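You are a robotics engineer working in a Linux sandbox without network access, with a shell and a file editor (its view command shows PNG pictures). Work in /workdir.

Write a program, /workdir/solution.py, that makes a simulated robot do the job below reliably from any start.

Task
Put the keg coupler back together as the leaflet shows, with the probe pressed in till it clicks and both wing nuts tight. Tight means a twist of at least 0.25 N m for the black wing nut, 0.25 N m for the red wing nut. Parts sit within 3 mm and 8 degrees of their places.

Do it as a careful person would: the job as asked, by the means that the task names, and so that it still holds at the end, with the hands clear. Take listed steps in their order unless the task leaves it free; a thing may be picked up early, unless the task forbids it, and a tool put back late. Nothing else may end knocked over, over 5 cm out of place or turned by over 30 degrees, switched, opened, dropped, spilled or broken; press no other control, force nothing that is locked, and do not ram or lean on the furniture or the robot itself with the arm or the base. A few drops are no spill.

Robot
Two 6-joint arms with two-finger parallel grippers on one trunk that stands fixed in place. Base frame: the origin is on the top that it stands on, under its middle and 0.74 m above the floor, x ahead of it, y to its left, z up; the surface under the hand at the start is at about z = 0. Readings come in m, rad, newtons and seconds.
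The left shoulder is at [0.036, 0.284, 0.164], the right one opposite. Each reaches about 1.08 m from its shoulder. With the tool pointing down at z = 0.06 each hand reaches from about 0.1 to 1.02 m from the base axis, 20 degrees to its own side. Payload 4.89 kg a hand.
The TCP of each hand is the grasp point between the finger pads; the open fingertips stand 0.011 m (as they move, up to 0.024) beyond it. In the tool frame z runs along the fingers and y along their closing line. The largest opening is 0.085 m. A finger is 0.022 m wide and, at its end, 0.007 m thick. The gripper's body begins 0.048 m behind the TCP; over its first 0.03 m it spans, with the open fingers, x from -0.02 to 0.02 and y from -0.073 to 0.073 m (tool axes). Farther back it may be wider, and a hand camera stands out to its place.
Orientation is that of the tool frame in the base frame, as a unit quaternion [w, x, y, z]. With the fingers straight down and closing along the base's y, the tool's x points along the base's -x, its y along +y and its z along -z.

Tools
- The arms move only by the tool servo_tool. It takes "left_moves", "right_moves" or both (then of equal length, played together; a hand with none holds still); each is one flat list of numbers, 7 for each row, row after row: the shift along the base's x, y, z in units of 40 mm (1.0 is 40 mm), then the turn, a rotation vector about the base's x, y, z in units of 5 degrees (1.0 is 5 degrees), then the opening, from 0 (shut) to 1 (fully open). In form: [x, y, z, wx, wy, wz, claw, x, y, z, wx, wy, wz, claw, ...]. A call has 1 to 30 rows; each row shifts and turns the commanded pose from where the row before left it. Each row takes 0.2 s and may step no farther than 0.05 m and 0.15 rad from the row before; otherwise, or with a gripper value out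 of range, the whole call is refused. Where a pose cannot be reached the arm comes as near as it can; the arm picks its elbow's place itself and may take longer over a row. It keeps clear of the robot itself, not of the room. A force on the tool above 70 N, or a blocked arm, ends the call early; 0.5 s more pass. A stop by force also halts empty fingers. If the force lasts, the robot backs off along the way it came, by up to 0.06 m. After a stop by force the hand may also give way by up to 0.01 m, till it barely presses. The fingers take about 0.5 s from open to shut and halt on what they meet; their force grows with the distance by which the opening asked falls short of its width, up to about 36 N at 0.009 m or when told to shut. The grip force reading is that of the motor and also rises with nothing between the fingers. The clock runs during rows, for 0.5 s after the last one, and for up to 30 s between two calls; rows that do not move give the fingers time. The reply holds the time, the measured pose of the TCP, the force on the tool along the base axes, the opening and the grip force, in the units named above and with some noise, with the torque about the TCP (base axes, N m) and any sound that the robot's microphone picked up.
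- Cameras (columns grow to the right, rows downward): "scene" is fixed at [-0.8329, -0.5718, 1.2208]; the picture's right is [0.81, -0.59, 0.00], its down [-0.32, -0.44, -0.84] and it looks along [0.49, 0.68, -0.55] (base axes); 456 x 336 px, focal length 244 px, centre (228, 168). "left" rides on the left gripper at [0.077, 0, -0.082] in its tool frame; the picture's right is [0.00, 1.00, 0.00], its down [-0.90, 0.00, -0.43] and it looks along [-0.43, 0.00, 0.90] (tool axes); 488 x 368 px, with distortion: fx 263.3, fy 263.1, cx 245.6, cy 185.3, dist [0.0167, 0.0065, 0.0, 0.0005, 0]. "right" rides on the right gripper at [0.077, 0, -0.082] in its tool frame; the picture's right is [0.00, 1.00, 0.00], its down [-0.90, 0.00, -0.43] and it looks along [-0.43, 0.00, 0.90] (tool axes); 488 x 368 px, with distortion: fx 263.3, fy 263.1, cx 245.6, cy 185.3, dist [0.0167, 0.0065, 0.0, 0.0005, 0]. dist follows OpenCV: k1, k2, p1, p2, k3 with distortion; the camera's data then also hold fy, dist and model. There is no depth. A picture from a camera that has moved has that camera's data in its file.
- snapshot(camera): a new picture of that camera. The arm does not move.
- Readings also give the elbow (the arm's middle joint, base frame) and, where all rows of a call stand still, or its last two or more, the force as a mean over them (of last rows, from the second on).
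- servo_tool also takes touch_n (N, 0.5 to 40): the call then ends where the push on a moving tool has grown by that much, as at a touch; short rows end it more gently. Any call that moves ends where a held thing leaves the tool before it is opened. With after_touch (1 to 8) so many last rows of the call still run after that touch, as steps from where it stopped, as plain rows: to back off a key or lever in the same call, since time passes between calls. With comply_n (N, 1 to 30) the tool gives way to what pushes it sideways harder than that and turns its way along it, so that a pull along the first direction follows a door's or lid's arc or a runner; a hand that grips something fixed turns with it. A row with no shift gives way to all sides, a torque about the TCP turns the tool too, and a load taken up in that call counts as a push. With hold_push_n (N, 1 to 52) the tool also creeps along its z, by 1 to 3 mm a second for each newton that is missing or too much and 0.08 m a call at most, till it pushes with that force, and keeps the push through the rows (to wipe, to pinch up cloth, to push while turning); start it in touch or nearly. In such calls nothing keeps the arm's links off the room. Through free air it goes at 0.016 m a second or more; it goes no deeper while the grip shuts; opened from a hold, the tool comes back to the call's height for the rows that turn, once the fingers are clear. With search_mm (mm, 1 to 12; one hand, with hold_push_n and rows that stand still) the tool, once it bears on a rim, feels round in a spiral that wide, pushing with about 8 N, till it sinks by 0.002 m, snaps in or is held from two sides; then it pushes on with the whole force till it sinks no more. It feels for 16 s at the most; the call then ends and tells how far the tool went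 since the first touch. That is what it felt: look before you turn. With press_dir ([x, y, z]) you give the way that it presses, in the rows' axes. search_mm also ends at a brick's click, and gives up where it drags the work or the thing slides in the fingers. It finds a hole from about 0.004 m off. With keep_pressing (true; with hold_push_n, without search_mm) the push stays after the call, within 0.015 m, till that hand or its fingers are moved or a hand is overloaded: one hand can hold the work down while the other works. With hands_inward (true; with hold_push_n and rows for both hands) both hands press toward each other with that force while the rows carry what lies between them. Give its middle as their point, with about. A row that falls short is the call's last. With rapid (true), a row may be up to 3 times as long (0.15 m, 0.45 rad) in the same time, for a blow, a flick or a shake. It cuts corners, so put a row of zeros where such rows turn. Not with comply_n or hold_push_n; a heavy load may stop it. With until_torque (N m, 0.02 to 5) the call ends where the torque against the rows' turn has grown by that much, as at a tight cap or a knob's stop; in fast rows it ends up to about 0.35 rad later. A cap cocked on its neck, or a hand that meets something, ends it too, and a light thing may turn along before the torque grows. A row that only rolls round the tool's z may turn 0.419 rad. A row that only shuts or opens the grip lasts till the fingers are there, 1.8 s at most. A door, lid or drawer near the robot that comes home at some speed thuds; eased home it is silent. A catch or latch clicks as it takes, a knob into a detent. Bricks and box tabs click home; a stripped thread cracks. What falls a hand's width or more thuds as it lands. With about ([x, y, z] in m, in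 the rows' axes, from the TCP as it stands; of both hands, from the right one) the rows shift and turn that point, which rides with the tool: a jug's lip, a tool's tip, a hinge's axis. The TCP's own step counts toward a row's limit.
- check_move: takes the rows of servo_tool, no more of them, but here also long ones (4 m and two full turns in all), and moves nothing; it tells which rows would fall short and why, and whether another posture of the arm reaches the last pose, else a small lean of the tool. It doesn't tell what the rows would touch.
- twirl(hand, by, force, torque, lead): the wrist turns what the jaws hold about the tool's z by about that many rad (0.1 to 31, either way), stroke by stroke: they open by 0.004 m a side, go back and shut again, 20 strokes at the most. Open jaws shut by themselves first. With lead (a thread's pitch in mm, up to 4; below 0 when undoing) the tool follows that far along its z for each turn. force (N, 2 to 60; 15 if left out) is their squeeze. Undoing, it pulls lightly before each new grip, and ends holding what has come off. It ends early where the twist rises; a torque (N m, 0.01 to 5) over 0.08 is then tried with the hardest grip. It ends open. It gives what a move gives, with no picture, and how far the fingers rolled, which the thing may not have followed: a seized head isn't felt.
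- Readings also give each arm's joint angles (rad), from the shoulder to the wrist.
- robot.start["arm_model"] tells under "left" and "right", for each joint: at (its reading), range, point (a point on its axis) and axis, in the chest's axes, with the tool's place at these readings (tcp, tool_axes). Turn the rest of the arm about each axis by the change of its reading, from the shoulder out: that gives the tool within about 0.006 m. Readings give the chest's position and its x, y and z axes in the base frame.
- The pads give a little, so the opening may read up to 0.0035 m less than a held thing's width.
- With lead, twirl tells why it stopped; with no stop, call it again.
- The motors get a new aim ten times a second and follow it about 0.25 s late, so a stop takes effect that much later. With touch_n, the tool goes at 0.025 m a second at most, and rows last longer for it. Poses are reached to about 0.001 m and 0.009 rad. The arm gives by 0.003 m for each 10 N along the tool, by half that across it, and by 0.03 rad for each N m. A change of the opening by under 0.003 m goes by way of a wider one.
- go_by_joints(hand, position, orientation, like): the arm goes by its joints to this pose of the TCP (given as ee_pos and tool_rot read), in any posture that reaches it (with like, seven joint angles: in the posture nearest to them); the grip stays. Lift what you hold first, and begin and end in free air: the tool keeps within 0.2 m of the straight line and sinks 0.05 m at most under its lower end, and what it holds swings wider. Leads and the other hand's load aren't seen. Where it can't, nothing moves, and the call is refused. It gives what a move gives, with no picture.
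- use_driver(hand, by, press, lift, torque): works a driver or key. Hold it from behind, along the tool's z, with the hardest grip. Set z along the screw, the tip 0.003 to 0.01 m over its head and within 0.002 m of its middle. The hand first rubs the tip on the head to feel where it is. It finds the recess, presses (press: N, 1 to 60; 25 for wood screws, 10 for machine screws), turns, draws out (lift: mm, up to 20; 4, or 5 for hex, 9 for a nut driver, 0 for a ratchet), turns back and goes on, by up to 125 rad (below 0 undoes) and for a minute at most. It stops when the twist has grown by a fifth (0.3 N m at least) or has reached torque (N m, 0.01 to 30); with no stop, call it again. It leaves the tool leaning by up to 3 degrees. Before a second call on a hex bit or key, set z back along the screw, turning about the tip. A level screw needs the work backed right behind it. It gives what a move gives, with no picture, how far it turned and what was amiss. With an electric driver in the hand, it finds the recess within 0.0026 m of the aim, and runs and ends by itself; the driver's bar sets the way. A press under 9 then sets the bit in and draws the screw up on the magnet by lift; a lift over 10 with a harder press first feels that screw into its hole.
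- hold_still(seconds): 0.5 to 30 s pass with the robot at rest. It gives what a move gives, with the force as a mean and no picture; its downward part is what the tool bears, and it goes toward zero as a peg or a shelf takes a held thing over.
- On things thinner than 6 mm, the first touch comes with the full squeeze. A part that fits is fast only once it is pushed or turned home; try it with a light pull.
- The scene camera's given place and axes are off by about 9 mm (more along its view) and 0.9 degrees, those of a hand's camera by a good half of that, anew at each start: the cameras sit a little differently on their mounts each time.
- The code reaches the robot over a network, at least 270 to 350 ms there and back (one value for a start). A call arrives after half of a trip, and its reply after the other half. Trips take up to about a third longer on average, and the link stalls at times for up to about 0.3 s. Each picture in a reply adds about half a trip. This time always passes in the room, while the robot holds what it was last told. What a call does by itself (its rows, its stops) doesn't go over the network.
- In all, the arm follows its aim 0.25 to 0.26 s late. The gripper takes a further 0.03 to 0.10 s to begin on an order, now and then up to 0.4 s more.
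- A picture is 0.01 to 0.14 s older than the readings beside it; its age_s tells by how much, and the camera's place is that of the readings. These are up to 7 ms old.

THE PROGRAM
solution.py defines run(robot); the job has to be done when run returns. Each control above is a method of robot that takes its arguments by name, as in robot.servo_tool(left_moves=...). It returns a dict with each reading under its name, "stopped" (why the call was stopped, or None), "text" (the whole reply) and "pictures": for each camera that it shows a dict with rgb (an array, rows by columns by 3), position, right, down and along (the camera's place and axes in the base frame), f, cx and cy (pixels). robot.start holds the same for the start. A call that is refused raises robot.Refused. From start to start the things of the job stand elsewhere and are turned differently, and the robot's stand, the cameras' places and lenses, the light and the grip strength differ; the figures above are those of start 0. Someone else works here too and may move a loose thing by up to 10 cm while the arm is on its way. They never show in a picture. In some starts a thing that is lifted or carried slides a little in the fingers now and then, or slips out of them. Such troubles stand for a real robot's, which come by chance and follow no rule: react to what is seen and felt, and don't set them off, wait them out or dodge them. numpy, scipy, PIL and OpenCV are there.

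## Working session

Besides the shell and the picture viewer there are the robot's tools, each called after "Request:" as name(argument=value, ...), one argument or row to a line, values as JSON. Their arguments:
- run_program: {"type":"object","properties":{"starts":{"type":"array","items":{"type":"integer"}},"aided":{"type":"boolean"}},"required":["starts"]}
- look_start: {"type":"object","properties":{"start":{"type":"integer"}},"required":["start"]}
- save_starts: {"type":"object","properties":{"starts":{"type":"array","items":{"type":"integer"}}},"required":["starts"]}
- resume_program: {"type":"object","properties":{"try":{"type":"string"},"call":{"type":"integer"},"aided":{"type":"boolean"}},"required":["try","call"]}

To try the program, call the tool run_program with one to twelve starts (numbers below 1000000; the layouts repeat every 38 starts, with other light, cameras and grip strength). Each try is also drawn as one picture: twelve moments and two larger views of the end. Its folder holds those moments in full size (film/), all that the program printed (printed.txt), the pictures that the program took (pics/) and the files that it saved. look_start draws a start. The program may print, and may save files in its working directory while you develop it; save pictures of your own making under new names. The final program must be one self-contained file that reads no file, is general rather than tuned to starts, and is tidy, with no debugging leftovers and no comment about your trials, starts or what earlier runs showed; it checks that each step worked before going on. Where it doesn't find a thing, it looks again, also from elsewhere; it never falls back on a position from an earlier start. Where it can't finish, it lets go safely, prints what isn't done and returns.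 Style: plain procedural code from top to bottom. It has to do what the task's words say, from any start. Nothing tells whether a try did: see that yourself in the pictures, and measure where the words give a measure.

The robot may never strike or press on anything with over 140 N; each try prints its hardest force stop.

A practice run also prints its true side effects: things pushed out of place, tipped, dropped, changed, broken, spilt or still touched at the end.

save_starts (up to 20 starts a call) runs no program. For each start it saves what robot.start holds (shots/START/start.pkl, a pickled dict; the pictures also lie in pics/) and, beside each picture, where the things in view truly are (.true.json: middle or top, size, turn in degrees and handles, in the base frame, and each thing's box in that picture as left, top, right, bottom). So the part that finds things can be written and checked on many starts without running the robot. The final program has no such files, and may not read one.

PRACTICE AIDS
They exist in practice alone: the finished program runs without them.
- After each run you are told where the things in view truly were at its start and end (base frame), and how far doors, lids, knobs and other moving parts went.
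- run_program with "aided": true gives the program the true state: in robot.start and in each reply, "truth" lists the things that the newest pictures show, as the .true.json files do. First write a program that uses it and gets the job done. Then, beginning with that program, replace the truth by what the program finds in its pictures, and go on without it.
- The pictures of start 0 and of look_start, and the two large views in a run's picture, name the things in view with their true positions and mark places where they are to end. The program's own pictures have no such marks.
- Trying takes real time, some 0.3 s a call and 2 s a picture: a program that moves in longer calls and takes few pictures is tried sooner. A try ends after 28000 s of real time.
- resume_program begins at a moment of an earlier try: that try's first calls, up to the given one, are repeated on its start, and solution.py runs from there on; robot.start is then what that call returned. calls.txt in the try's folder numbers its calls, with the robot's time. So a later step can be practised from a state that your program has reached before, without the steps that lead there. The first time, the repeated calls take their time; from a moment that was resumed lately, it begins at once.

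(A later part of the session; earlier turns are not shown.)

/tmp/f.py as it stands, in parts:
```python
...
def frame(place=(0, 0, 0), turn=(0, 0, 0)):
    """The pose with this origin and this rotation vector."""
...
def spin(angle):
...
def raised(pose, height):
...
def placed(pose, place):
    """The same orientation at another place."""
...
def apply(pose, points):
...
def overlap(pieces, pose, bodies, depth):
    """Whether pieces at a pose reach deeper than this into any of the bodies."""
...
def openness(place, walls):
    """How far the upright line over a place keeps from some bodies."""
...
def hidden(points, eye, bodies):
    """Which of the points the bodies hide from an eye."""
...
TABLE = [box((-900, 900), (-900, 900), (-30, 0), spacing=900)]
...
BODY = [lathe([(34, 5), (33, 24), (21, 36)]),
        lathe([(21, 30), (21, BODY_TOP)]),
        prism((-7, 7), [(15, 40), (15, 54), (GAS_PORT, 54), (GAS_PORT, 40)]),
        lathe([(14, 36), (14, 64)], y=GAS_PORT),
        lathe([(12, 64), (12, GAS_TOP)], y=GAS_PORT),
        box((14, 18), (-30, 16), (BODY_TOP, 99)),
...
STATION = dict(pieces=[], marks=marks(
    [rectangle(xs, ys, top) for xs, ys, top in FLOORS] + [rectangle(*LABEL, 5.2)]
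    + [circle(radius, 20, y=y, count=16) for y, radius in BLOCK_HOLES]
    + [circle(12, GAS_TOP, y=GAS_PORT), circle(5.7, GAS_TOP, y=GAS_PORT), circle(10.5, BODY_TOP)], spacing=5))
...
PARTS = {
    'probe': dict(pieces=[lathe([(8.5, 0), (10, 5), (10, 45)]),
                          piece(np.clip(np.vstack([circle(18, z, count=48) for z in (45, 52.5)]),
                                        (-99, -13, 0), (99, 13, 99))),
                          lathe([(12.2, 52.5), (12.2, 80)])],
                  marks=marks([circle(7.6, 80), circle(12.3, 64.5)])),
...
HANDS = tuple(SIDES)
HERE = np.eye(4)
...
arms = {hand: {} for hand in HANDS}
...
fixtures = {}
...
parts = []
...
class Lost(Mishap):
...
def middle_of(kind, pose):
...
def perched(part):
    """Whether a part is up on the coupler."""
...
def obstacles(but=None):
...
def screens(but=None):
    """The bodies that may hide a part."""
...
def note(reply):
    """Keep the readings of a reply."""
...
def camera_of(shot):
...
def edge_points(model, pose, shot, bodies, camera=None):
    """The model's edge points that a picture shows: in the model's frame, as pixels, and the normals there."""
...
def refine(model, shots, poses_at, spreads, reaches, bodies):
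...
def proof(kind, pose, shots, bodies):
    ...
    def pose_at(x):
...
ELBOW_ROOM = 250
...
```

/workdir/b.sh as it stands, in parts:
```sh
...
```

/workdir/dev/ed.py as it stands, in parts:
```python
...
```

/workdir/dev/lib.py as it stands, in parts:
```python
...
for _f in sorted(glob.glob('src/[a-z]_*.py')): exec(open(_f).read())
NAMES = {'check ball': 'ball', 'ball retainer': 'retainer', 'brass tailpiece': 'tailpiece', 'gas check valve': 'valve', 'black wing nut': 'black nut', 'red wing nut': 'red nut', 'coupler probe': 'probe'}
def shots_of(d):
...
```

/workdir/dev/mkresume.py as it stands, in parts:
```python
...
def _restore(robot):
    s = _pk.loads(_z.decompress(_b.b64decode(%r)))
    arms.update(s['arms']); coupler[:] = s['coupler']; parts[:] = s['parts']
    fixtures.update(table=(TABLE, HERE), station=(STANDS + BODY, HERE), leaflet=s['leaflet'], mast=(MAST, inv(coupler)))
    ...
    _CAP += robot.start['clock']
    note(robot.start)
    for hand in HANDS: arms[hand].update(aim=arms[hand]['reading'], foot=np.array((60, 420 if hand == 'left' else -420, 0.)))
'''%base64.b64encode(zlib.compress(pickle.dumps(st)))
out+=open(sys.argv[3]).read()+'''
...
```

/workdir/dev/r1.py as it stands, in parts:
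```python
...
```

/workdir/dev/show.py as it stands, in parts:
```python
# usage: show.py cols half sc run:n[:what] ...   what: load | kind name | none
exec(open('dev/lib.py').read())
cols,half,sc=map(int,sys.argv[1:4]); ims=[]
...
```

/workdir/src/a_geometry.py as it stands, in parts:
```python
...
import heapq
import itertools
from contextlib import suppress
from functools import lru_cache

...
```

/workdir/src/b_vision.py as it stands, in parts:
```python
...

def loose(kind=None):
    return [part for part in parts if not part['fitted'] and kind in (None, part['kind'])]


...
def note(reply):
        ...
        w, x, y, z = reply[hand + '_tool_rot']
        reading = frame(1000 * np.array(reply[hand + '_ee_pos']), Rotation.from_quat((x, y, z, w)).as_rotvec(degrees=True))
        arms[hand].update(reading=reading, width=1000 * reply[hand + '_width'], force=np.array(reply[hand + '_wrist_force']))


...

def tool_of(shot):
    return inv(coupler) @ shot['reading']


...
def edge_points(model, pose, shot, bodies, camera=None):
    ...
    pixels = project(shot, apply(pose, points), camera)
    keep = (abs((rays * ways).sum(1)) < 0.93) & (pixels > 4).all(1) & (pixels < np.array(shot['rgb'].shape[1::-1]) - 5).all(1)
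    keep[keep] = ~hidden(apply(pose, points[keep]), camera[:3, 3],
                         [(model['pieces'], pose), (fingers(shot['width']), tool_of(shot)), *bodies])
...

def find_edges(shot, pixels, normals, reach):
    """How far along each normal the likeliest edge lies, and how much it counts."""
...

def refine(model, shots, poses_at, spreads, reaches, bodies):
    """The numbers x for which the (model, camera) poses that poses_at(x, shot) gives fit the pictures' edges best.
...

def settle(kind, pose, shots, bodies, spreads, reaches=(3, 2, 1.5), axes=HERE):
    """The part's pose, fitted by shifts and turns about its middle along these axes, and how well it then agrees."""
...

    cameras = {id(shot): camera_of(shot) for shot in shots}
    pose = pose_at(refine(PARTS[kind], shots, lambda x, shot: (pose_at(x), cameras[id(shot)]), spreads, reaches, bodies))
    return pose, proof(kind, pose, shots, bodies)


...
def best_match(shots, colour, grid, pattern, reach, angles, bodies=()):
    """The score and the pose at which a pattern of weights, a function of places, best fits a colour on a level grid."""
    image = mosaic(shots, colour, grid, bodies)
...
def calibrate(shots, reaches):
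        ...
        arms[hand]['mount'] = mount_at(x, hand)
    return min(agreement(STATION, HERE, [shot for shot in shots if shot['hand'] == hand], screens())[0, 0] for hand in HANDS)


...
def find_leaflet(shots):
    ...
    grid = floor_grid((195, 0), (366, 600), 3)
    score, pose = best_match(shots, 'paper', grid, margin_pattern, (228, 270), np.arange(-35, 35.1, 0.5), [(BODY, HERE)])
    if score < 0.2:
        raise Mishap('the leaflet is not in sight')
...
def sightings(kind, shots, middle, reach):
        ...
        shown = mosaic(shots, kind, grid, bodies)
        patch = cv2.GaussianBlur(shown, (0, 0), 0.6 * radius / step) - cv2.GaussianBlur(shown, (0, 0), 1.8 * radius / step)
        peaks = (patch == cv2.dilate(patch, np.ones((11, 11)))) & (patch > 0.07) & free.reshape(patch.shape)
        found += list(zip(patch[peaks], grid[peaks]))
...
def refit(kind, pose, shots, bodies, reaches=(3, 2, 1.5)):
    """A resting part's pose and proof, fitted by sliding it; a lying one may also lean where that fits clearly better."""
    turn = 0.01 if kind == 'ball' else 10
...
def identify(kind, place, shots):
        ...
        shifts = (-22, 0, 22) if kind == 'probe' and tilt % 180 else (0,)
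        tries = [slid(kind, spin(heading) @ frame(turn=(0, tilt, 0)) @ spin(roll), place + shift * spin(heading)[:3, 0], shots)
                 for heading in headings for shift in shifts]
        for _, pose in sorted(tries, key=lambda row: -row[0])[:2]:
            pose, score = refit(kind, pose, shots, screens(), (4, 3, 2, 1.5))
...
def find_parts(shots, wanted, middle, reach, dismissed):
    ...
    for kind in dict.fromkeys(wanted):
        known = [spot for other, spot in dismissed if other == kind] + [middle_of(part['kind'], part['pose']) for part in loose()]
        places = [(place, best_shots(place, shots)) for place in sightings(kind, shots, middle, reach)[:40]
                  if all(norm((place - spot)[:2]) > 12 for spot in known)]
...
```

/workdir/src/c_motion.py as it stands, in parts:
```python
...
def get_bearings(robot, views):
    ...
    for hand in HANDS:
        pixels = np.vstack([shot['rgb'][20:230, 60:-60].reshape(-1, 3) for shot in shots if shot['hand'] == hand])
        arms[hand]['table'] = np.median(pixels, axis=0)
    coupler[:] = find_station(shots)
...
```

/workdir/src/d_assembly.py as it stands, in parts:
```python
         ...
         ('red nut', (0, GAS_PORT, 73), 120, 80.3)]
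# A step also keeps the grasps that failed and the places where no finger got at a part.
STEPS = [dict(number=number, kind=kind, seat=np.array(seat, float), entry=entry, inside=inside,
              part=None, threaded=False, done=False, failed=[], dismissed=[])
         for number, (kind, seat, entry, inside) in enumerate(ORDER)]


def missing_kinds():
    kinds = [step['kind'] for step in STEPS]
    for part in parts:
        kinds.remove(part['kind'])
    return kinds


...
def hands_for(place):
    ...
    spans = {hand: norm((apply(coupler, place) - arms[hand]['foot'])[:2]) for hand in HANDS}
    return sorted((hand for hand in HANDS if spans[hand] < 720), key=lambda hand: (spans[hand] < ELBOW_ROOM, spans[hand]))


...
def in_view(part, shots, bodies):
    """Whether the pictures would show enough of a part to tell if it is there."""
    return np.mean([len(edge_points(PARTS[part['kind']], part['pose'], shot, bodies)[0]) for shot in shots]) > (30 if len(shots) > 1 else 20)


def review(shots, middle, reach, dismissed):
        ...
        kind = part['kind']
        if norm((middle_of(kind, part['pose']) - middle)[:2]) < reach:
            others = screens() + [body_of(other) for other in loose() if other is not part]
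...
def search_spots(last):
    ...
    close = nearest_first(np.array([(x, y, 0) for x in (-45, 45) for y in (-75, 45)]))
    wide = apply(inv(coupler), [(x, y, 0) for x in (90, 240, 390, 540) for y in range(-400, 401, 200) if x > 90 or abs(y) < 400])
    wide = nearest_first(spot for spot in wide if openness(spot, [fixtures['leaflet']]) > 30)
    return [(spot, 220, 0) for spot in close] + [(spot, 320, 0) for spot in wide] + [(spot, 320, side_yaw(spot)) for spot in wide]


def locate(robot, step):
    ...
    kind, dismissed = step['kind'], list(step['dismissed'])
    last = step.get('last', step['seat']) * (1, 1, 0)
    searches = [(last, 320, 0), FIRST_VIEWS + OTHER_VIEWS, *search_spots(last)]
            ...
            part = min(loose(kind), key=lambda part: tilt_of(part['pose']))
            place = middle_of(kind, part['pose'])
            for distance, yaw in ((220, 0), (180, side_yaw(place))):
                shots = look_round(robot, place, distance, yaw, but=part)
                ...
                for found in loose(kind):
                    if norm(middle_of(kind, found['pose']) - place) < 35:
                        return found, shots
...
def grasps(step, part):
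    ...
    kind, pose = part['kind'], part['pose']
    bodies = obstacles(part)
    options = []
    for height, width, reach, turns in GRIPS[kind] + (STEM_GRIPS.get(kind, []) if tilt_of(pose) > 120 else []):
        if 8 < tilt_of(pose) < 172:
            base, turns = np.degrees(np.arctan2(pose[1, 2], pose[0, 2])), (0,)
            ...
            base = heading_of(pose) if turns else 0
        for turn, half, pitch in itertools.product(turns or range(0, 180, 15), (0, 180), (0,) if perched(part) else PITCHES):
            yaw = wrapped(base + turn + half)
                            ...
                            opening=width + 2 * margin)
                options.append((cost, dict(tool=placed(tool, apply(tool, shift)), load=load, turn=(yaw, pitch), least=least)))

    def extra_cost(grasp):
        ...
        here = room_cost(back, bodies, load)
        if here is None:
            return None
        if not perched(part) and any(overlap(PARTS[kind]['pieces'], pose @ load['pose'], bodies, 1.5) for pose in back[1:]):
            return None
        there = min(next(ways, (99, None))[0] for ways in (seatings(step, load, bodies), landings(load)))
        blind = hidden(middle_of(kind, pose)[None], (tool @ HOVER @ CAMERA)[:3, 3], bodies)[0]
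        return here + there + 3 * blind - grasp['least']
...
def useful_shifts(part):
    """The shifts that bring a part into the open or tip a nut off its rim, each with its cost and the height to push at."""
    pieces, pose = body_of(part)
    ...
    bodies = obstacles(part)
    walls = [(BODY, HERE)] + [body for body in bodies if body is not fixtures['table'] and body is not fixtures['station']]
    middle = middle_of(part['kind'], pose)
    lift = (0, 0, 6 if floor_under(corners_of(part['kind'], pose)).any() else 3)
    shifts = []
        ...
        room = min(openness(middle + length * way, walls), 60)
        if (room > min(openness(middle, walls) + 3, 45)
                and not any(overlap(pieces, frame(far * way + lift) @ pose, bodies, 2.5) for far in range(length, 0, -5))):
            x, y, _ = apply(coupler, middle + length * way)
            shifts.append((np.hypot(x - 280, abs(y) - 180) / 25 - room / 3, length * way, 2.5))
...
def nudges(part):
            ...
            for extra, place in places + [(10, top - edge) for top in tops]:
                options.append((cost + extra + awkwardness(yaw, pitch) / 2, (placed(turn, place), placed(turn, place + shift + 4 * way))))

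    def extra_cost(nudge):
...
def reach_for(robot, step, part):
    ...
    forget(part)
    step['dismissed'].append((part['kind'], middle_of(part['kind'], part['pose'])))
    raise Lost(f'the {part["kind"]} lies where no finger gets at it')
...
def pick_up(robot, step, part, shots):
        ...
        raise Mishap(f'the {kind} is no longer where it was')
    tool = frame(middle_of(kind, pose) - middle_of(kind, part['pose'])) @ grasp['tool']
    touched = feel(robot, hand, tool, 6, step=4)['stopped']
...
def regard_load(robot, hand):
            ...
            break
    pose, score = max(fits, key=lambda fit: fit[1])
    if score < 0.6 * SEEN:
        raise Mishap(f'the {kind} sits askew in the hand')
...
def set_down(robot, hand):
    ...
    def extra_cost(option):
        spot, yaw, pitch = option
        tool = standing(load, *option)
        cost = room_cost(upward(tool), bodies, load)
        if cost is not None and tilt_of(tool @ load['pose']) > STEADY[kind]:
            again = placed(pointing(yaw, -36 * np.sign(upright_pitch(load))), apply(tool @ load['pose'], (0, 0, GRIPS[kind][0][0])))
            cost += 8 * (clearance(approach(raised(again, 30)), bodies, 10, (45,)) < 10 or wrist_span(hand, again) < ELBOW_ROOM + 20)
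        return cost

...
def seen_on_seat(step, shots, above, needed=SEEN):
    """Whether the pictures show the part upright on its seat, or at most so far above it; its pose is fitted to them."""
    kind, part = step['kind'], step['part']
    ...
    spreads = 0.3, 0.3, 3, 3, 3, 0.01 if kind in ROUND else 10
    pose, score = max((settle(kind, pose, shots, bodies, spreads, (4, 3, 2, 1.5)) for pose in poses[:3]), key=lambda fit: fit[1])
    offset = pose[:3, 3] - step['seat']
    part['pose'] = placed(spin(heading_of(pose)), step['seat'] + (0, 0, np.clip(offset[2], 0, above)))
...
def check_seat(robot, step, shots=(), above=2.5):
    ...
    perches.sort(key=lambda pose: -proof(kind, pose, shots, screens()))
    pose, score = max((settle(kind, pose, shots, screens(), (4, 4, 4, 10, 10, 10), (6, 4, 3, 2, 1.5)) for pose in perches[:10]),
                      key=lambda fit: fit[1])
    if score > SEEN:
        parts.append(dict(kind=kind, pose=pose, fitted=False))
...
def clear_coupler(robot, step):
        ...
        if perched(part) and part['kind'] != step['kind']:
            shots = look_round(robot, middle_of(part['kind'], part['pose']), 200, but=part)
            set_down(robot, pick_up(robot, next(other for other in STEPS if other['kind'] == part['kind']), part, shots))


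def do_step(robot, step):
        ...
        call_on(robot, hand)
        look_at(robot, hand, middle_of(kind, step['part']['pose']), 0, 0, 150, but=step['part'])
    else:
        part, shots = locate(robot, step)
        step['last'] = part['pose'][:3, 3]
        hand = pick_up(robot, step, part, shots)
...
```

```bash
cd /workdir; cat > /tmp/e.py <<'E'
exec(open('dev/ed.py').read())
edit(A,("import itertools\n","import itertools\nfrom collections import Counter\n"))
edit(B,
("""        reading = frame(1000 * np.array(reply[hand + '_ee_pos']), Rotation.from_quat((x, y, z, w)).as_rotvec(degrees=True))
        arms[hand].update(reading=reading, width=1000 * reply[hand + '_width'], force=np.array(reply[hand + '_wrist_force']))
""","""        turn = Rotation.from_quat((x, y, z, w)).as_rotvec(degrees=True)
        arms[hand].update(reading=frame(1000 * np.array(reply[hand + '_ee_pos']), turn),
                          width=1000 * reply[hand + '_width'], force=np.array(reply[hand + '_wrist_force']))
"""),
("""    keep = (abs((rays * ways).sum(1)) < 0.93) & (pixels > 4).all(1) & (pixels < np.array(shot['rgb'].shape[1::-1]) - 5).all(1)
""","""    size = np.array(shot['rgb'].shape[1::-1])
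    keep = (abs((rays * ways).sum(1)) < 0.93) & ((pixels > 4) & (pixels < size - 5)).all(1)
"""),
("""    cameras = {id(shot): camera_of(shot) for shot in shots}
    pose = pose_at(refine(PARTS[kind], shots, lambda x, shot: (pose_at(x), cameras[id(shot)]), spreads, reaches, bodies))
    return pose, proof(kind, pose, shots, bodies)
""","""    cameras = {id(shot): camera_of(shot) for shot in shots}
    best = refine(PARTS[kind], shots, lambda x, shot: (pose_at(x), cameras[id(shot)]), spreads, reaches, bodies)
    return pose_at(best), proof(kind, pose_at(best), shots, bodies)
"""),
("The score and the pose at which a pattern of weights, a function of places, best fits a colour on a level grid.",
 "The score and the pose at which a pattern of weights for places best fits a colour on a level grid."),
("""    return min(agreement(STATION, HERE, [shot for shot in shots if shot['hand'] == hand], screens())[0, 0] for hand in HANDS)
""","""    return min(agreement(STATION, HERE, shots_by(hand, shots), screens())[0, 0] for hand in HANDS)
"""),
("""def tool_of(shot):
""","""def shots_by(hand, shots):
    return [shot for shot in shots if shot['hand'] == hand]


def tool_of(shot):
"""),
("""    score, pose = best_match(shots, 'paper', grid, margin_pattern, (228, 270), np.arange(-35, 35.1, 0.5), [(BODY, HERE)])
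""","""    angles = np.arange(-35, 35.1, 0.5)
    score, pose = best_match(shots, 'paper', grid, margin_pattern, (228, 270), angles, [(BODY, HERE)])
"""),
("""        patch = cv2.GaussianBlur(shown, (0, 0), 0.6 * radius / step) - cv2.GaussianBlur(shown, (0, 0), 1.8 * radius / step)
""","""        patch = np.subtract(*(cv2.GaussianBlur(shown, (0, 0), blur * radius / step) for blur in (0.6, 1.8)))
"""),
("A resting part's pose and proof, fitted by sliding it; a lying one may also lean where that fits clearly better.",
 "A resting part's pose and proof, fitted by sliding it; a lying one may lean where that fits clearly better."),
("""        tries = [slid(kind, spin(heading) @ frame(turn=(0, tilt, 0)) @ spin(roll), place + shift * spin(heading)[:3, 0], shots)
                 for heading in headings for shift in shifts]
""","""        rest = frame(turn=(0, tilt, 0)) @ spin(roll)
        tries = [slid(kind, spin(heading) @ rest, place + shift * spin(heading)[:3, 0], shots)
                 for heading in headings for shift in shifts]
"""),
("""        known = [spot for other, spot in dismissed if other == kind] + [middle_of(part['kind'], part['pose']) for part in loose()]
""","""        known = [place for other, place in dismissed if other == kind] + [place_of(part) for part in loose()]
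"""),
("""def loose(kind=None):
""","""def place_of(part):
    return middle_of(part['kind'], part['pose'])


def loose(kind=None):
"""),
)
edit(C,("""for shot in shots if shot['hand'] == hand])
        arms""","""for shot in shots_by(hand, shots)])
        arms"""))
edit(D,
("""# A step also keeps the grasps that failed and the places where no finger got at a part.
STEPS = [dict(number=number, kind=kind, seat=np.array(seat, float), entry=entry, inside=inside,
              part=None, threaded=False, done=False, failed=[], dismissed=[])
         for number, (kind, seat, entry, inside) in enumerate(ORDER)]


def missing_kinds():
    kinds = [step['kind'] for step in STEPS]
    for part in parts:
        kinds.remove(part['kind'])
    return kinds
""","""# The same with how far each step has come: the part that is in, where its part was last, the grasps that failed and
# the places where no finger got at a part.
steps = []


def begin_steps():
    parts.clear()
    steps[:] = [dict(number=number, kind=kind, seat=np.array(seat, float), entry=entry, inside=inside,
                     part=None, threaded=False, done=False, last=np.array(seat, float), failed=[], dismissed=[])
                for number, (kind, seat, entry, inside) in enumerate(ORDER)]


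def missing_kinds():
    return list((Counter(step['kind'] for step in steps) - Counter(part['kind'] for part in parts)).elements())
"""),
("step.get('last', step['seat'])","step['last']"),
("""    return sorted((hand for hand in HANDS if spans[hand] < 720), key=lambda hand: (spans[hand] < ELBOW_ROOM, spans[hand]))
""","""    able = [hand for hand in HANDS if spans[hand] < 720]
    return sorted(able, key=lambda hand: (spans[hand] < ELBOW_ROOM, spans[hand]))
"""),
("""    return np.mean([len(edge_points(PARTS[part['kind']], part['pose'], shot, bodies)[0]) for shot in shots]) > (30 if len(shots) > 1 else 20)
""","""    counts = [len(edge_points(PARTS[part['kind']], part['pose'], shot, bodies)[0]) for shot in shots]
    return np.mean(counts) > (30 if len(shots) > 1 else 20)
"""),
("        if norm((middle_of(kind, part['pose']) - middle)[:2]) < reach:","        if norm((place_of(part) - middle)[:2]) < reach:"),
("""    wide = apply(inv(coupler), [(x, y, 0) for x in (90, 240, 390, 540) for y in range(-400, 401, 200) if x > 90 or abs(y) < 400])
    wide = nearest_first(spot for spot in wide if openness(spot, [fixtures['leaflet']]) > 30)
    return [(spot, 220, 0) for spot in close] + [(spot, 320, 0) for spot in wide] + [(spot, 320, side_yaw(spot)) for spot in wide]
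""","""    wide = [(x, y, 0) for x in (90, 240, 390, 540) for y in range(-400, 401, 200) if x > 90 or abs(y) < 400]
    wide = nearest_first(spot for spot in apply(inv(coupler), wide) if openness(spot, [fixtures['leaflet']]) > 30)
    return ([(spot, 220, 0) for spot in close] + [(spot, 320, 0) for spot in wide]
            + [(spot, 320, side_yaw(spot)) for spot in wide])
"""),
("            place = middle_of(kind, part['pose'])\n","            place = place_of(part)\n"),
("norm(middle_of(kind, found['pose']) - place)","norm(place_of(found) - place)"),
("""        for turn, half, pitch in itertools.product(turns or range(0, 180, 15), (0, 180), (0,) if perched(part) else PITCHES):""",
 """        for turn, half, pitch in itertools.product(turns or range(0, 180, 15), (0, 180), pitches):"""),
("""    bodies = obstacles(part)
    options = []
    for height""","""    bodies = obstacles(part)
    pitches = (0,) if perched(part) else PITCHES
    options = []
    for height"""),
("""                options.append((cost, dict(tool=placed(tool, apply(tool, shift)), load=load, turn=(yaw, pitch), least=least)))
""","""                options.append((cost, dict(tool=tool @ frame(shift), load=load, turn=(yaw, pitch), least=least)))
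"""),
("""        if here is None:
            return None
        if not perched(part) and any(overlap(PARTS[kind]['pieces'], pose @ load['pose'], bodies, 1.5) for pose in back[1:]):
            return None
""","""        snags = (overlap(PARTS[kind]['pieces'], stop @ load['pose'], bodies, 1.5) for stop in back[1:])
        if here is None or not perched(part) and any(snags):
            return None
"""),
("hidden(middle_of(kind, pose)[None],","hidden(place_of(part)[None],"),
("The shifts that bring a part into the open or tip a nut off its rim, each with its cost and the height to push at.",
 "Shifts that bring a part into the open or tip a nut off its rim, each with its cost and a height to push at."),
("""    walls = [(BODY, HERE)] + [body for body in bodies if body is not fixtures['table'] and body is not fixtures['station']]
    middle = middle_of(part['kind'], pose)
""","""    walls = [(BODY if shapes is fixtures['station'][0] else shapes, at) for shapes, at in bodies if shapes is not TABLE]
    middle = place_of(part)
"""),
("""        if (room > min(openness(middle, walls) + 3, 45)
                and not any(overlap(pieces, frame(far * way + lift) @ pose, bodies, 2.5) for far in range(length, 0, -5))):
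""","""        snags = (overlap(pieces, frame(far * way + lift) @ pose, bodies, 2.5) for far in range(length, 0, -5))
        if room > min(openness(middle, walls) + 3, 45) and not any(snags):
"""),
("""                options.append((cost + extra + awkwardness(yaw, pitch) / 2, (placed(turn, place), placed(turn, place + shift + 4 * way))))
""","""                nudge = placed(turn, place), placed(turn, place + shift + 4 * way)
                options.append((cost + extra + awkwardness(yaw, pitch) / 2, nudge))
"""),
("step['dismissed'].append((part['kind'], middle_of(part['kind'], part['pose'])))","step['dismissed'].append((part['kind'], place_of(part)))"),
("frame(middle_of(kind, pose) - middle_of(kind, part['pose']))","frame(middle_of(kind, pose) - place_of(part))"),
("""        spot, yaw, pitch = option
        tool = standing(load, *option)
""","""        spot, yaw, pitch = option
        tool = standing(load, spot, yaw, pitch)
"""),
("""            again = placed(pointing(yaw, -36 * np.sign(upright_pitch(load))), apply(tool @ load['pose'], (0, 0, GRIPS[kind][0][0])))
            cost += 8 * (clearance(approach(raised(again, 30)), bodies, 10, (45,)) < 10 or wrist_span(hand, again) < ELBOW_ROOM + 20)
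""","""            grip_point = apply(tool @ load['pose'], (0, 0, GRIPS[kind][0][0]))
            again = placed(pointing(yaw, -36 * np.sign(upright_pitch(load))), grip_point)
            cost += 8 * (clearance(approach(raised(again, 30)), bodies, 10, (45,)) < 10
                         or wrist_span(hand, again) < ELBOW_ROOM + 20)
"""),
("Whether the pictures show the part upright on its seat, or at most so far above it; its pose is fitted to them.",
 "Fit a part's pose to the pictures; gives whether it is upright on its seat, or at most so far above it."),
("""    pose, score = max((settle(kind, pose, shots, bodies, spreads, (4, 3, 2, 1.5)) for pose in poses[:3]), key=lambda fit: fit[1])
""","""    pose, score = best_fit(settle(kind, pose, shots, bodies, spreads, (4, 3, 2, 1.5)) for pose in poses[:3])
"""),
("""    pose, score = max((settle(kind, pose, shots, screens(), (4, 4, 4, 10, 10, 10), (6, 4, 3, 2, 1.5)) for pose in perches[:10]),
                      key=lambda fit: fit[1])
""","""    pose, score = best_fit(settle(kind, pose, shots, screens(), (4, 4, 4, 10, 10, 10), (6, 4, 3, 2, 1.5))
                           for pose in perches[:10])
"""),
("    pose, score = max(fits, key=lambda fit: fit[1])\n","    pose, score = best_fit(fits)\n"),
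("""            shots = look_round(robot, middle_of(part['kind'], part['pose']), 200, but=part)
            set_down(robot, pick_up(robot, next(other for other in STEPS if other['kind'] == part['kind']), part, shots))
""","""            its_step = next(other for other in steps if other['kind'] == part['kind'])
            set_down(robot, pick_up(robot, its_step, part, look_round(robot, place_of(part), 200, but=part)))
"""),
("look_at(robot, hand, middle_of(kind, step['part']['pose']), 0, 0, 150","look_at(robot, hand, place_of(step['part']), 0, 0, 150"),
("""    note(robot.start)
""","""    note(robot.start)
    begin_steps()
"""),
)
s=open(D).read().replace('STEPS','steps'); open(D,'w').write(s)
edit(B,("""def settle(kind""","""def best_fit(fits):
    return max(fits, key=lambda fit: fit[1])


def settle(kind"""))
for p in (H,'dev/mkresume.py','dev/show.py','dev/r1.py','dev/x2.py'):
    s=open(p).read().replace('STEPS','steps'); open(p,'w').write(s)
edit('dev/mkresume.py',("    arms.update(s['arms']);","    begin_steps(); arms.update(s['arms']);"))
edit('dev/lib.py',("NAMES = {","begin_steps(); STEPS=steps\nNAMES = {"))
E
python /tmp/e.py; ./b.sh; awk 'length>120{print FILENAME":"FNR": "$0}' src/*.py; grep -n "\bsteps\b" src/*.py | cut -c1-170; cat dev/x2.py
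```

```text
src/b_vision.py:228:    steps = np.arange(-reach - 1, reach + 1.01, 0.5)
src/b_vision.py:229:    lines = pixels[:, None] + steps[:, None] * normals[:, None]
src/b_vision.py:234:    peaks = np.sqrt(inner) * (inner >= before) * (inner >= after) * np.exp(-0.7 * (steps[2:-2] / reach) ** 2)
src/b_vision.py:237:    return steps[2:-2][best[1]] + np.clip(fine, -0.5, 0.5) / 2, np.clip((peaks[best] - 1.3) / 2.5, 0, 1)
src/d_assembly.py:3:# ---------------------------------------------------------------- the leaflet's steps
src/d_assembly.py:16:steps = []
src/d_assembly.py:21:    steps[:] = [dict(number=number, kind=kind, seat=np.array(seat, float), entry=entry, inside=inside,
src/d_assembly.py:27:    return list((Counter(step['kind'] for step in steps) - Counter(part['kind'] for part in parts)).elements())
src/d_assembly.py:566:    shot = look_at(robot, hand, (0, 0, PROBE_TOP), 0, STRAIGHT_DOWN, 130, but=steps[0]['part'])
src/d_assembly.py:705:            its_step = next(other for other in steps if other['kind'] == part['kind'])
src/d_assembly.py:764:    below = steps[step['number'] - 1]
src/d_assembly.py:772:    while patience > 0 and (left := [step for step in steps if not step['done']]):
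src/d_assembly.py:801:    left = [step['kind'] for step in steps if not step['done']]

# ---- practice: open the fingers somewhere on the way to the seat, once for the probe and two other parts
_CAP = 2600
_put_in = put_in
def put_in(robot, hand, step):
    if 'drops' not in _state:
        _state['rng'] = rng = np.random.default_rng(int(abs(coupler[0, 3] * 1000)) % 100000)
        _state['drops'] = [0] + list(rng.choice([2, 3, 4, 5, 7], 2, replace=False))
    if step['number'] in _state['drops']:
        _state['drops'].remove(step['number'])
        for _, tool in seatings(step, arms[hand]['load'], obstacles()):
            goal = raised(tool, step['entry'] + 22 - step['seat'][2])
            way = way_to(robot, hand, goal, arms[hand]['opening'], [tool], HEADROOM, ELBOW_ROOM)
            if way:
                glide(robot, hand, way[0], between(way[0], way[-2], [_state['rng'].uniform(0.1, 0.85)])[0], pace=30)
                _log('DROPPING', step['kind'], load_pose(hand)[:3, 3].round())
                set_opening(robot, hand, arms[hand]['load']['width'] + 6)
                arms[hand]['width'] = 0
                raise Mishap('dropped on purpose')
    _put_in(robot, hand, step)
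```

```bash
cd /workdir; python - <<'E'
exec(open('dev/ed.py').read())
s=open(B).read(); i=s.index('def find_edges'); j=s.index('def refine')
s=s[:i]+s[i:j].replace('steps','spots')+s[j:]; open(B,'w').write(s)
E
sed -n 224,238p src/b_vision.py; ./b.sh; df -h /workdir | tail -1
```

```text
def find_edges(shot, pixels, normals, reach):
    """How far along each normal the likeliest edge lies, and how much it counts."""
    spots = np.arange(-reach - 1, reach + 1.01, 0.5)
    lines = pixels[:, None] + spots[:, None] * normals[:, None]
    sideways = normals[:, None, ::-1] * (-1, 1)
    profile = sum(sample(shot['vivid'], lines + shift * sideways, cv2.INTER_CUBIC) for shift in (-0.7, 0, 0.7)) / 3
    slope = norm(profile[:, 2:] - profile[:, :-2], axis=2)
    before, inner, after = slope[:, :-2], slope[:, 1:-1], slope[:, 2:]
    peaks = np.sqrt(inner) * (inner >= before) * (inner >= after) * np.exp(-0.7 * (spots[2:-2] / reach) ** 2)
    best = np.arange(len(peaks)), peaks.argmax(1)
    fine = (before - after)[best] / np.minimum(2 * (before + after - 2 * inner)[best], -1e-6)
    return spots[2:-2][best[1]] + np.clip(fine, -0.5, 0.5) / 2, np.clip((peaks[best] - 1.3) / 2.5, 0, 1)

/dev/vda        252G  8.4G   73G  11% /
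```

Request:
run_program(
  starts=[39,40,41,42,43,44,45,46,50,52,54,55],
  aided=true,
)

```text
start 39: the program ran to its end; ended at 1116 s after 562 calls; force stops 0; side effects: none; picture: runs/037_start39/film.png
truly, at the start (base frame, m): ball retainer middle [0.412, -0.303, 0.008], turned 118.0 degrees; brass tailpiece middle [0.387, -0.387, 0.018], turned -180.0 degrees; gas check valve middle [0.39, 0.159, 0.011], turned -170.0 degrees; coupler probe middle [0.12, -0.077, 0.04], turned 117.0 degrees; black wing nut middle [0.195, 0.039, 0.012], turned -16.0 degrees; red wing nut middle [0.094, -0.148, 0.012], turned 106.0 degrees; leaflet middle [0.617, -0.046, 0.133], turned -91.0 degrees
truly, at the end (base frame, m): brass tailpiece middle [0.316, 0.063, 0.101], turned -180.0 degrees; brass tailpiece middle [0.315, -0.008, 0.145], turned 29.0 degrees; coupler probe middle [0.315, -0.01, 0.086], turned 87.0 degrees; black wing nut middle [0.315, -0.009, 0.129], turned -26.0 degrees; red wing nut middle [0.315, 0.062, 0.085], turned 99.0 degrees; leaflet middle [0.617, -0.046, 0.133], turned -91.0 degrees
The coupler is back together.

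start 40: the program ran to its end; ended at 1082 s after 554 calls; force stops 0; side effects: none; picture: runs/037_start40/film.png
truly, at the start (base frame, m): check ball middle [0.263, -0.257, 0.006], turned 140.0 degrees; brass tailpiece middle [0.379, -0.41, 0.018], turned -21.0 degrees; coupler probe middle [0.354, -0.237, 0.04], turned 28.0 degrees; black wing nut middle [0.194, -0.018, 0.012], turned -50.0 degrees; red wing nut middle [0.433, -0.045, 0.012], turned -167.0 degrees; leaflet middle [0.603, -0.074, 0.133], turned -87.0 degrees
truly, at the end (base frame, m): brass tailpiece middle [0.316, -0.058, 0.145], turned -24.0 degrees; brass tailpiece middle [0.314, 0.013, 0.101], turned -49.0 degrees; coupler probe middle [0.315, -0.06, 0.086], turned 87.0 degrees; black wing nut middle [0.315, -0.059, 0.129], turned -26.0 degrees; red wing nut middle [0.315, 0.012, 0.085], turned 129.0 degrees; leaflet middle [0.603, -0.074, 0.133], turned -87.0 degrees
The coupler is back together.

start 41: the program ran to its end; ended at 1035 s after 541 calls; force stops 0; side effects: none; picture: runs/037_start41/film.png
truly, at the start (base frame, m): check ball middle [0.382, -0.098, 0.006], turned 161.0 degrees; red wing nut middle [0.402, 0.052, 0.012], turned -45.0 degrees; leaflet middle [0.582, -0.043, 0.133], turned -97.0 degrees; spirit level middle [0.85, 0.0, 0.046], turned 90.0 degrees
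truly, at the end (base frame, m): brass tailpiece middle [0.315, 0.062, 0.101], turned -14.0 degrees; brass tailpiece middle [0.315, -0.008, 0.145], turned 136.0 degrees; coupler probe middle [0.315, -0.01, 0.086], turned -93.0 degrees; black wing nut middle [0.315, -0.009, 0.129], turned 154.0 degrees; red wing nut middle [0.315, 0.062, 0.085], turned -81.0 degrees; leaflet middle [0.582, -0.043, 0.133], turned -97.0 degrees
The coupler is back together.

start 42: the program ran to its end; ended at 1144 s after 555 calls; force stops 0; side effects: none; picture: runs/037_start42/film.png
truly, at the start (base frame, m): leaflet middle [0.526, 0.052, 0.133], turned -93.0 degrees; spirit level middle [0.8, 0.1, 0.046], turned 90.0 degrees
truly, at the end (base frame, m): brass tailpiece middle [0.265, 0.092, 0.145], turned 170.0 degrees; brass tailpiece middle [0.265, 0.162, 0.101], turned -63.0 degrees; coupler probe middle [0.265, 0.09, 0.086], turned -93.0 degrees; black wing nut middle [0.265, 0.091, 0.129], turned -24.0 degrees; red wing nut middle [0.265, 0.162, 0.085], turned 100.0 degrees; leaflet middle [0.526, 0.052, 0.133], turned -93.0 degrees
The coupler is back together.

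start 43: the program ran to its end; ended at 1125 s after 549 calls; force stops 0; side effects: none; picture: runs/037_start43/film.png
truly, at the start (base frame, m): check ball middle [0.263, -0.344, 0.006], turned 8.0 degrees; ball retainer middle [0.366, -0.169, 0.008], turned 121.0 degrees; brass tailpiece middle [0.351, -0.359, 0.018], turned 178.0 degrees; gas check valve middle [0.338, 0.059, 0.016], turned -44.0 degrees; brass tailpiece middle [0.311, 0.124, 0.018], turned -106.0 degrees; coupler probe middle [0.413, -0.255, 0.04], turned -101.0 degrees; black wing nut middle [0.173, -0.033, 0.012], turned -125.0 degrees; red wing nut middle [0.406, 0.012, 0.012], turned 146.0 degrees; leaflet middle [0.592, 0.02, 0.133], turned -98.0 degrees
truly, at the end (base frame, m): brass tailpiece middle [0.315, -0.008, 0.145], turned 174.0 degrees; brass tailpiece middle [0.316, 0.062, 0.101], turned 180.0 degrees; coupler probe middle [0.315, -0.009, 0.086], turned -93.0 degrees; black wing nut middle [0.315, -0.009, 0.129], turned 140.0 degrees; red wing nut middle [0.315, 0.062, 0.085], turned 115.0 degrees; leaflet middle [0.592, 0.02, 0.133], turned -98.0 degrees
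The coupler is back together.

start 44: the program ran to its end; ended at 1286 s after 624 calls; force stops 0; side effects: none; picture: runs/037_start44/film.png
truly, at the start (base frame, m): leaflet middle [0.508, 0.134, 0.133], turned -97.0 degrees; spirit level middle [0.8, 0.05, 0.046], turned 90.0 degrees
truly, at the end (base frame, m): brass tailpiece middle [0.264, 0.112, 0.101], turned 50.0 degrees; brass tailpiece middle [0.265, 0.042, 0.145], turned -105.0 degrees; coupler probe middle [0.265, 0.04, 0.086], turned 87.0 degrees; black wing nut middle [0.265, 0.041, 0.129], turned 136.0 degrees; red wing nut middle [0.265, 0.112, 0.085], turned 100.0 degrees; leaflet middle [0.508, 0.134, 0.133], turned -97.0 degrees
the red nut is no longer where it was
The coupler is back together.

start 45: the program ran to its end; ended at 1108 s after 565 calls; force stops 0; side effects: none; picture: runs/037_start45/film.png
truly, at the start (base frame, m): brass tailpiece middle [0.398, 0.004, 0.018], turned -20.0 degrees; brass tailpiece middle [0.386, 0.231, 0.018], turned 92.0 degrees; black wing nut middle [0.402, 0.129, 0.012], turned -160.0 degrees; leaflet middle [0.572, 0.07, 0.133], turned -94.0 degrees
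truly, at the end (base frame, m): brass tailpiece middle [0.315, 0.042, 0.145], turned -40.0 degrees; brass tailpiece middle [0.315, 0.113, 0.101], turned 92.0 degrees; coupler probe middle [0.315, 0.04, 0.086], turned 87.0 degrees; black wing nut middle [0.315, 0.041, 0.129], turned 154.0 degrees; red wing nut middle [0.315, 0.112, 0.085], turned -79.0 degrees; leaflet middle [0.572, 0.07, 0.133], turned -94.0 degrees
The coupler is back together.

start 46: the program ran to its end; ended at 1146 s after 582 calls; force stops 0; side effects: none; picture: runs/037_start46/film.png
truly, at the start (base frame, m): brass tailpiece middle [0.344, -0.213, 0.018], turned -8.0 degrees; brass tailpiece middle [0.32, 0.22, 0.008], turned 76.0 degrees; black wing nut middle [0.349, -0.131, 0.012], turned 120.0 degrees; red wing nut middle [0.339, 0.001, 0.012], turned -12.0 degrees; leaflet middle [0.517, 0.101, 0.133], turned -93.0 degrees
truly, at the end (base frame, m): brass tailpiece middle [0.265, -0.008, 0.145], turned -12.0 degrees; brass tailpiece middle [0.264, 0.062, 0.101], turned 132.0 degrees; coupler probe middle [0.265, -0.01, 0.086], turned -93.0 degrees; black wing nut middle [0.265, -0.009, 0.129], turned 139.0 degrees; red wing nut middle [0.265, 0.062, 0.085], turned 10.0 degrees; leaflet middle [0.517, 0.101, 0.133], turned -93.0 degrees
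the tailpiece has to be taken in another grip
The coupler is back together.

start 50: the program ran to its end; ended at 1309 s after 646 calls; force stops 0; side effects: none; picture: runs/037_start50/film.png
truly, at the start (base frame, m): coupler probe middle [0.153, -0.098, 0.04], turned -46.0 degrees; black wing nut middle [0.082, -0.122, 0.012], turned 153.0 degrees; leaflet middle [0.478, 0.102, 0.133], turned -85.0 degrees; spirit level middle [0.75, 0.05, 0.046], turned 90.0 degrees
truly, at the end (base frame, m): brass tailpiece middle [0.214, 0.113, 0.101], turned 48.0 degrees; brass tailpiece middle [0.214, 0.041, 0.145], turned 135.0 degrees; coupler probe middle [0.215, 0.04, 0.086], turned -93.0 degrees; black wing nut middle [0.215, 0.041, 0.129], turned 151.0 degrees; red wing nut middle [0.215, 0.112, 0.085], turned 101.0 degrees; leaflet middle [0.478, 0.102, 0.133], turned -85.0 degrees
the retainer is no longer where it was
the fingers did not get down to the tailpiece
The coupler is back together.

start 52: the program ran to its end; ended at 1179 s after 605 calls; force stops 0; side effects: none; picture: runs/037_start52/film.png
truly, at the start (base frame, m): brass tailpiece middle [0.409, -0.108, 0.018], turned -160.0 degrees; leaflet middle [0.584, -0.038, 0.133], turned -97.0 degrees; spirit level middle [0.85, 0.05, 0.046], turned 90.0 degrees
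truly, at the end (base frame, m): brass tailpiece middle [0.315, 0.041, 0.145], turned -162.0 degrees; brass tailpiece middle [0.314, 0.112, 0.101], turned -137.0 degrees; coupler probe middle [0.315, 0.04, 0.086], turned 87.0 degrees; black wing nut middle [0.315, 0.041, 0.129], turned 154.0 degrees; red wing nut middle [0.315, 0.112, 0.085], turned 100.0 degrees; leaflet middle [0.584, -0.038, 0.133], turned -97.0 degrees
the probe does not go home
the fingers missed the retainer
The coupler is back together.

start 54: the program ran to its end; ended at 1092 s after 553 calls; force stops 0; side effects: none; picture: runs/037_start54/film.png
truly, at the start (base frame, m): ball retainer middle [0.398, -0.018, 0.008], turned -134.0 degrees; red wing nut middle [0.439, 0.106, 0.012], turned -115.0 degrees; leaflet middle [0.615, 0.1, 0.133], turned -91.0 degrees
truly, at the end (base frame, m): brass tailpiece middle [0.315, 0.162, 0.101], turned -104.0 degrees; brass tailpiece middle [0.315, 0.092, 0.145], turned -41.0 degrees; coupler probe middle [0.315, 0.09, 0.086], turned 87.0 degrees; black wing nut middle [0.315, 0.091, 0.129], turned -25.0 degrees; red wing nut middle [0.315, 0.162, 0.085], turned 99.0 degrees; leaflet middle [0.615, 0.1, 0.133], turned -91.0 degrees
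The coupler is back together.

start 55: the program ran to its end; ended at 1057 s after 529 calls; force stops 0; side effects: none; picture: runs/037_start55/film.png
truly, at the start (base frame, m): ball retainer middle [0.413, -0.065, 0.008], turned 100.0 degrees; gas check valve middle [0.385, -0.062, 0.007], turned -127.0 degrees; black wing nut middle [0.423, -0.32, 0.012], turned -148.0 degrees; leaflet middle [0.592, -0.005, 0.133], turned -87.0 degrees
truly, at the end (base frame, m): brass tailpiece middle [0.315, -0.058, 0.145], turned -19.0 degrees; brass tailpiece middle [0.314, 0.012, 0.101], turned 128.0 degrees; coupler probe middle [0.315, -0.06, 0.086], turned -93.0 degrees; black wing nut middle [0.315, -0.059, 0.129], turned 155.0 degrees; red wing nut middle [0.315, 0.012, 0.085], turned -80.0 degrees; leaflet middle [0.592, -0.005, 0.133], turned -87.0 degrees
The coupler is back together.
```

```bash
cd /workdir; cp solution.py dev/sol_037.py; for s in 44 50 52; do echo == $s; grep -B7 -A5 MISHAP runs/037_start$s/log.txt | cut -c1-200; done; grep -h "NOT" runs/037*/log.txt | cut -c1-150
```

```text
== 44
 798 reach_for right yaw 0 pitch 0 open 22 held [ 0.   0.  17.5]
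 812 pick_up w10.9 g36 held [-1.4 -0.  40.2]
 820 regard_load s59 0.62 held [-1.8  0.1 40.1] yaw -0 mid [  0.1  71.  127.7] T1 Y-2 err [ 0.4  0.2 -0.3] true T0 Y51
 826 servo [3]  asked foot [-0.7 71.2 82.6] F[-0. -0.  1.] T-0.02 w10.9 []
 831 seen_on_seat s60 ok 0.60 foot 83.0 mid [  0.   72.  101.5] T0 Y-0 err [1.3 1.2 0.5] true T0 Y50
 846 locate red nut s62 0.76 mid [-157.2  -99.2   12. ] T0 Y0 err [-0.   0.2  0. ] true T0 Y-180 known 8 real 1398
 855 reach_for right yaw 0 pitch 0 open 46 held [-0.   0.  17.4]
 857 MISHAP in pick_up : the red nut is no longer where it was s63
 871 seen_on_seat s65 NOT 0.54 foot 83.0 mid [  0.   72.  101.5] T0 Y-0 err [1.3 1.2 0.5] true T0 Y50
 882 seen_on_seat s67 ok 0.53 foot 83.0 mid [  0.   72.  101.5] T0 Y-0 err [1.3 1.2 0.5] true T0 Y50
 929 locate red nut s73 0.76 mid [ -73.8 -110.6   12. ] T0 Y27 err [ 0.3 -0.3 -0. ] true T0 Y-153 known 8 real 1475
 938 reach_for right yaw 27 pitch 0 open 46 held [ 0.   0.  17.4]
 952 pick_up w33.7 g36 held [-0.7 -0.  27.9]
== 50
 256 locate ball s21 0.65 mid [  70.7 -148.8    5.9] T0 Y0 err [ 0.9  0.4 -0.1] true T0 Y-123 known 8 real 488
 265 reach_for right yaw 0 pitch 0 open 24 held [ 0.   0.  20.5]
 278 pick_up w12.1 g38 held [ 0.5 -0.  27.5]
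 284 regard_load s23 0.48 held [ 0.4 -0.1 27.4] yaw 0 mid [  0.7  -0.6 153.9] T0 Y0 err [ 0.9 -0.3 -0.1] true T1 Y-123
 289 servo [3]  asked foot [ -0.5   0.6 123.3] F[ 0. -0.  0.] T0.03 w12.1 []
 323 locate retainer s26 0.74 mid [  38.1 -399.1    7.5] T0 Y0 err [ 0.2  0.1 -0.5] true T0 Y166 known 8 real 551
 343 reach_for right yaw 0 pitch 15 open 33 held [-0.   0.  19.8]
 344 MISHAP in pick_up : the retainer is no longer where it was s27
 413 locate retainer s35 0.78 mid [ 131.7 -372.5    7.5] T0 Y0 err [ 0.8 -0.3 -0.5] true T0 Y165 known 8 real 653
 421 reach_for right yaw 0 pitch 0 open 33 held [ 0.   0.  19.8]
 434 pick_up w20.0 g40 held [ 1.3 -0.  32.9]
 441 regard_load s37 0.64 held [ 1. -0. 32.] yaw -0 mid [  0.9  -0.5 157. ] T2 Y2 err [ 0.1 -0.2  1. ] true T1 Y164
 447 servo [3]  asked foot [  0.3   1.2 125.1] F[ 1. -1.  0.] T-0.03 w20.0 []
 454 servo [6, 4, [0, 0, -1]] it sank and bears again, or is held from two sides foot [  0.   -1.9 118.6] F[0. 2. 1.] T0.02 w19.6 []
 459 seen_on_seat s38 ok 0.65 foot 116.4 mid [  0.    0.  123.9] T0 Y-0 err [0.2 1.3 0.9] true T1 Y158
 473 locate tailpiece s40 0.72 mid [ 80.5 270.7  18.5] T0 Y0 err [-0.2 -0.1  0.5] true T0 Y155 known 8 real 717
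 482 reach_for left yaw 0 pitch 0 open 22 held [-0.   0.  17.5]
 487 MISHAP in pick_up : the fingers did not get down to the tailpiece s41
 503 seen_on_seat s43 ok 0.69 foot 116.3 mid [  0.    0.  123.8] T0 Y-0 err [0.2 1.3 0.8] true T1 Y158
 513 locate tailpiece s45 0.71 mid [ 80.4 270.7  18.5] T0 Y0 err [-0.4 -0.   0.5] true T0 Y155 known 8 real 751
 522 reach_for left yaw 15 pitch 0 open 22 held [-0.  -0.  17.5]
 535 pick_up w10.2 g38 held [ 0.8  0.  37.9]
 542 regard_load s47 0.61 held [ 0.1  0.  37.4] yaw 0 mid [  2.    0.4 169.7] T1 Y-14 err [ 0.2 -0.4  0.7] true T0 Y140
== 52
 149 reach_for left yaw -120 pitch -15 open 36 held [-0.   0.  14.1]
 162 pick_up w24.5 g24 held [16.6 -0.  80.9]
 172 regard_load s17 0.51 held [17.1  0.2 80.8] yaw -5 mid [  0.2   0.9 152.2] T0 Y-85 err [0.5 0.2 0.2] true T0 Y91
 177 servo [3]  asked foot [ 1.4  0.3 90.7] F[ 0. -0. -1.] T0.00 w24.5 []
 182 servo [6, 4, [0, 0, -1]] it sank and bears again, or is held from two sides foot [ 1.2  0.1 66.2] F[ 1. -1.  1.] T-0.03 w24.5 []
 187 seen_on_seat s18 ok 0.62 foot 66.8 mid [  0.    0.  106.8] T0 Y90 err [-0.7  0.4  0.8] true T1 Y86
 207 servo [34]  asked tcp [ -0.6  -0.7 130.8] F[-0.  1.  1.] T-0.03 w24.5 []
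 211 MISHAP in press_probe : the probe does not go home s18
 223 seen_on_seat s20 ok 0.66 foot 52.9 mid [ 0.   0.  92.9] T0 Y85 err [ 0.3  0.4 -0.1] true T0 Y86
 246 servo [34]  asked tcp [  0.7  -0.4 124.1] F[1. 1. 2.] T0.05 w24.3 ['heard: snap']
 273 locate ball s23 0.79 mid [-106.8 -191.2    5.9] T0 Y0 err [ 0.4  0.2 -0.1] true T0 Y76 known 8 real 466
 282 reach_for right yaw 0 pitch 0 open 24 held [ 0.   0.  20.5]
 295 pick_up w11.9 g24 held [-0.5  0.  25.5]
 301 regard_load s25 0.45 held [-0.6  0.  25.3] yaw -0 mid [  0.    1.7 154.6] T0 Y-1 err [0.3 0.1 0.6] true T1 Y75
 306 servo [3]  asked foot [  0.4   0.  125. ] F[0. 0. 1.] T-0.01 w11.9 []
 335 locate retainer s28 0.78 mid [ -55.8 -206.3    7.5] T0 Y0 err [ 0.4  0.1 -0.5] true T0 Y-152 known 8 real 527
 344 reach_for right yaw 0 pitch 0 open 33 held [ 0.   0.  19.8]
 354 MISHAP in pick_up : the fingers missed the retainer s29
 416 locate retainer s37 0.77 mid [ -97.3 -167.5    7.5] T0 Y0 err [ 0.9 -0.1 -0.5] true T0 Y-151 known 8 real 601
 425 reach_for right yaw 15 pitch 0 open 33 held [-0.   0.  19.8]
 438 pick_up w20.3 g23 held [ 0.2  0.  33.5]
 444 regard_load s39 0.69 held [-0.1  0.  33.2] yaw 0 mid [  1.2   0.4 154.8] T2 Y-17 err [ 0.4 -0.3 -0.2] true T0 Y-165
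 450 servo [3]  asked foot [  0.5   0.  117. ] F[-1.  0.  1.] T0.01 w20.3 []
 511 seen_on_seat s40 NOT 0.40 foot 120.4 mid [  0.    0.  132.4] T0 Y90 err [ 0.3  0.1 -0.6] true T0 Y90
 642 seen_on_seat s45 NOT 0.40 foot 117.0 mid [  0.   0. 129.] T0 Y1 err [ 0.2  0.2 -0. ] true T0 Y-180
 871 seen_on_seat s65 NOT 0.54 foot 83.0 mid [  0.   72.  101.5] T0 Y-0 err [1.3 1.2 0.5] true T0 Y50
 651 seen_on_seat s54 NOT 0.41 foot 120.5 mid [  0.    0.  132.5] T0 Y88 err [ 0.2  0.3 -0.5] true T0 Y-92
 699 seen_on_seat s57 NOT 0.41 foot 119.1 mid [  0.    0.  131.1] T0 Y63 err [ 0.2  0.3 -0.9] true T0 Y63
 478 seen_on_seat s40 NOT 0.40 foot 120.0 mid [  0.   0. 132.] T0 Y91 err [ 0.1  0.2 -1. ] true T0 Y91
```

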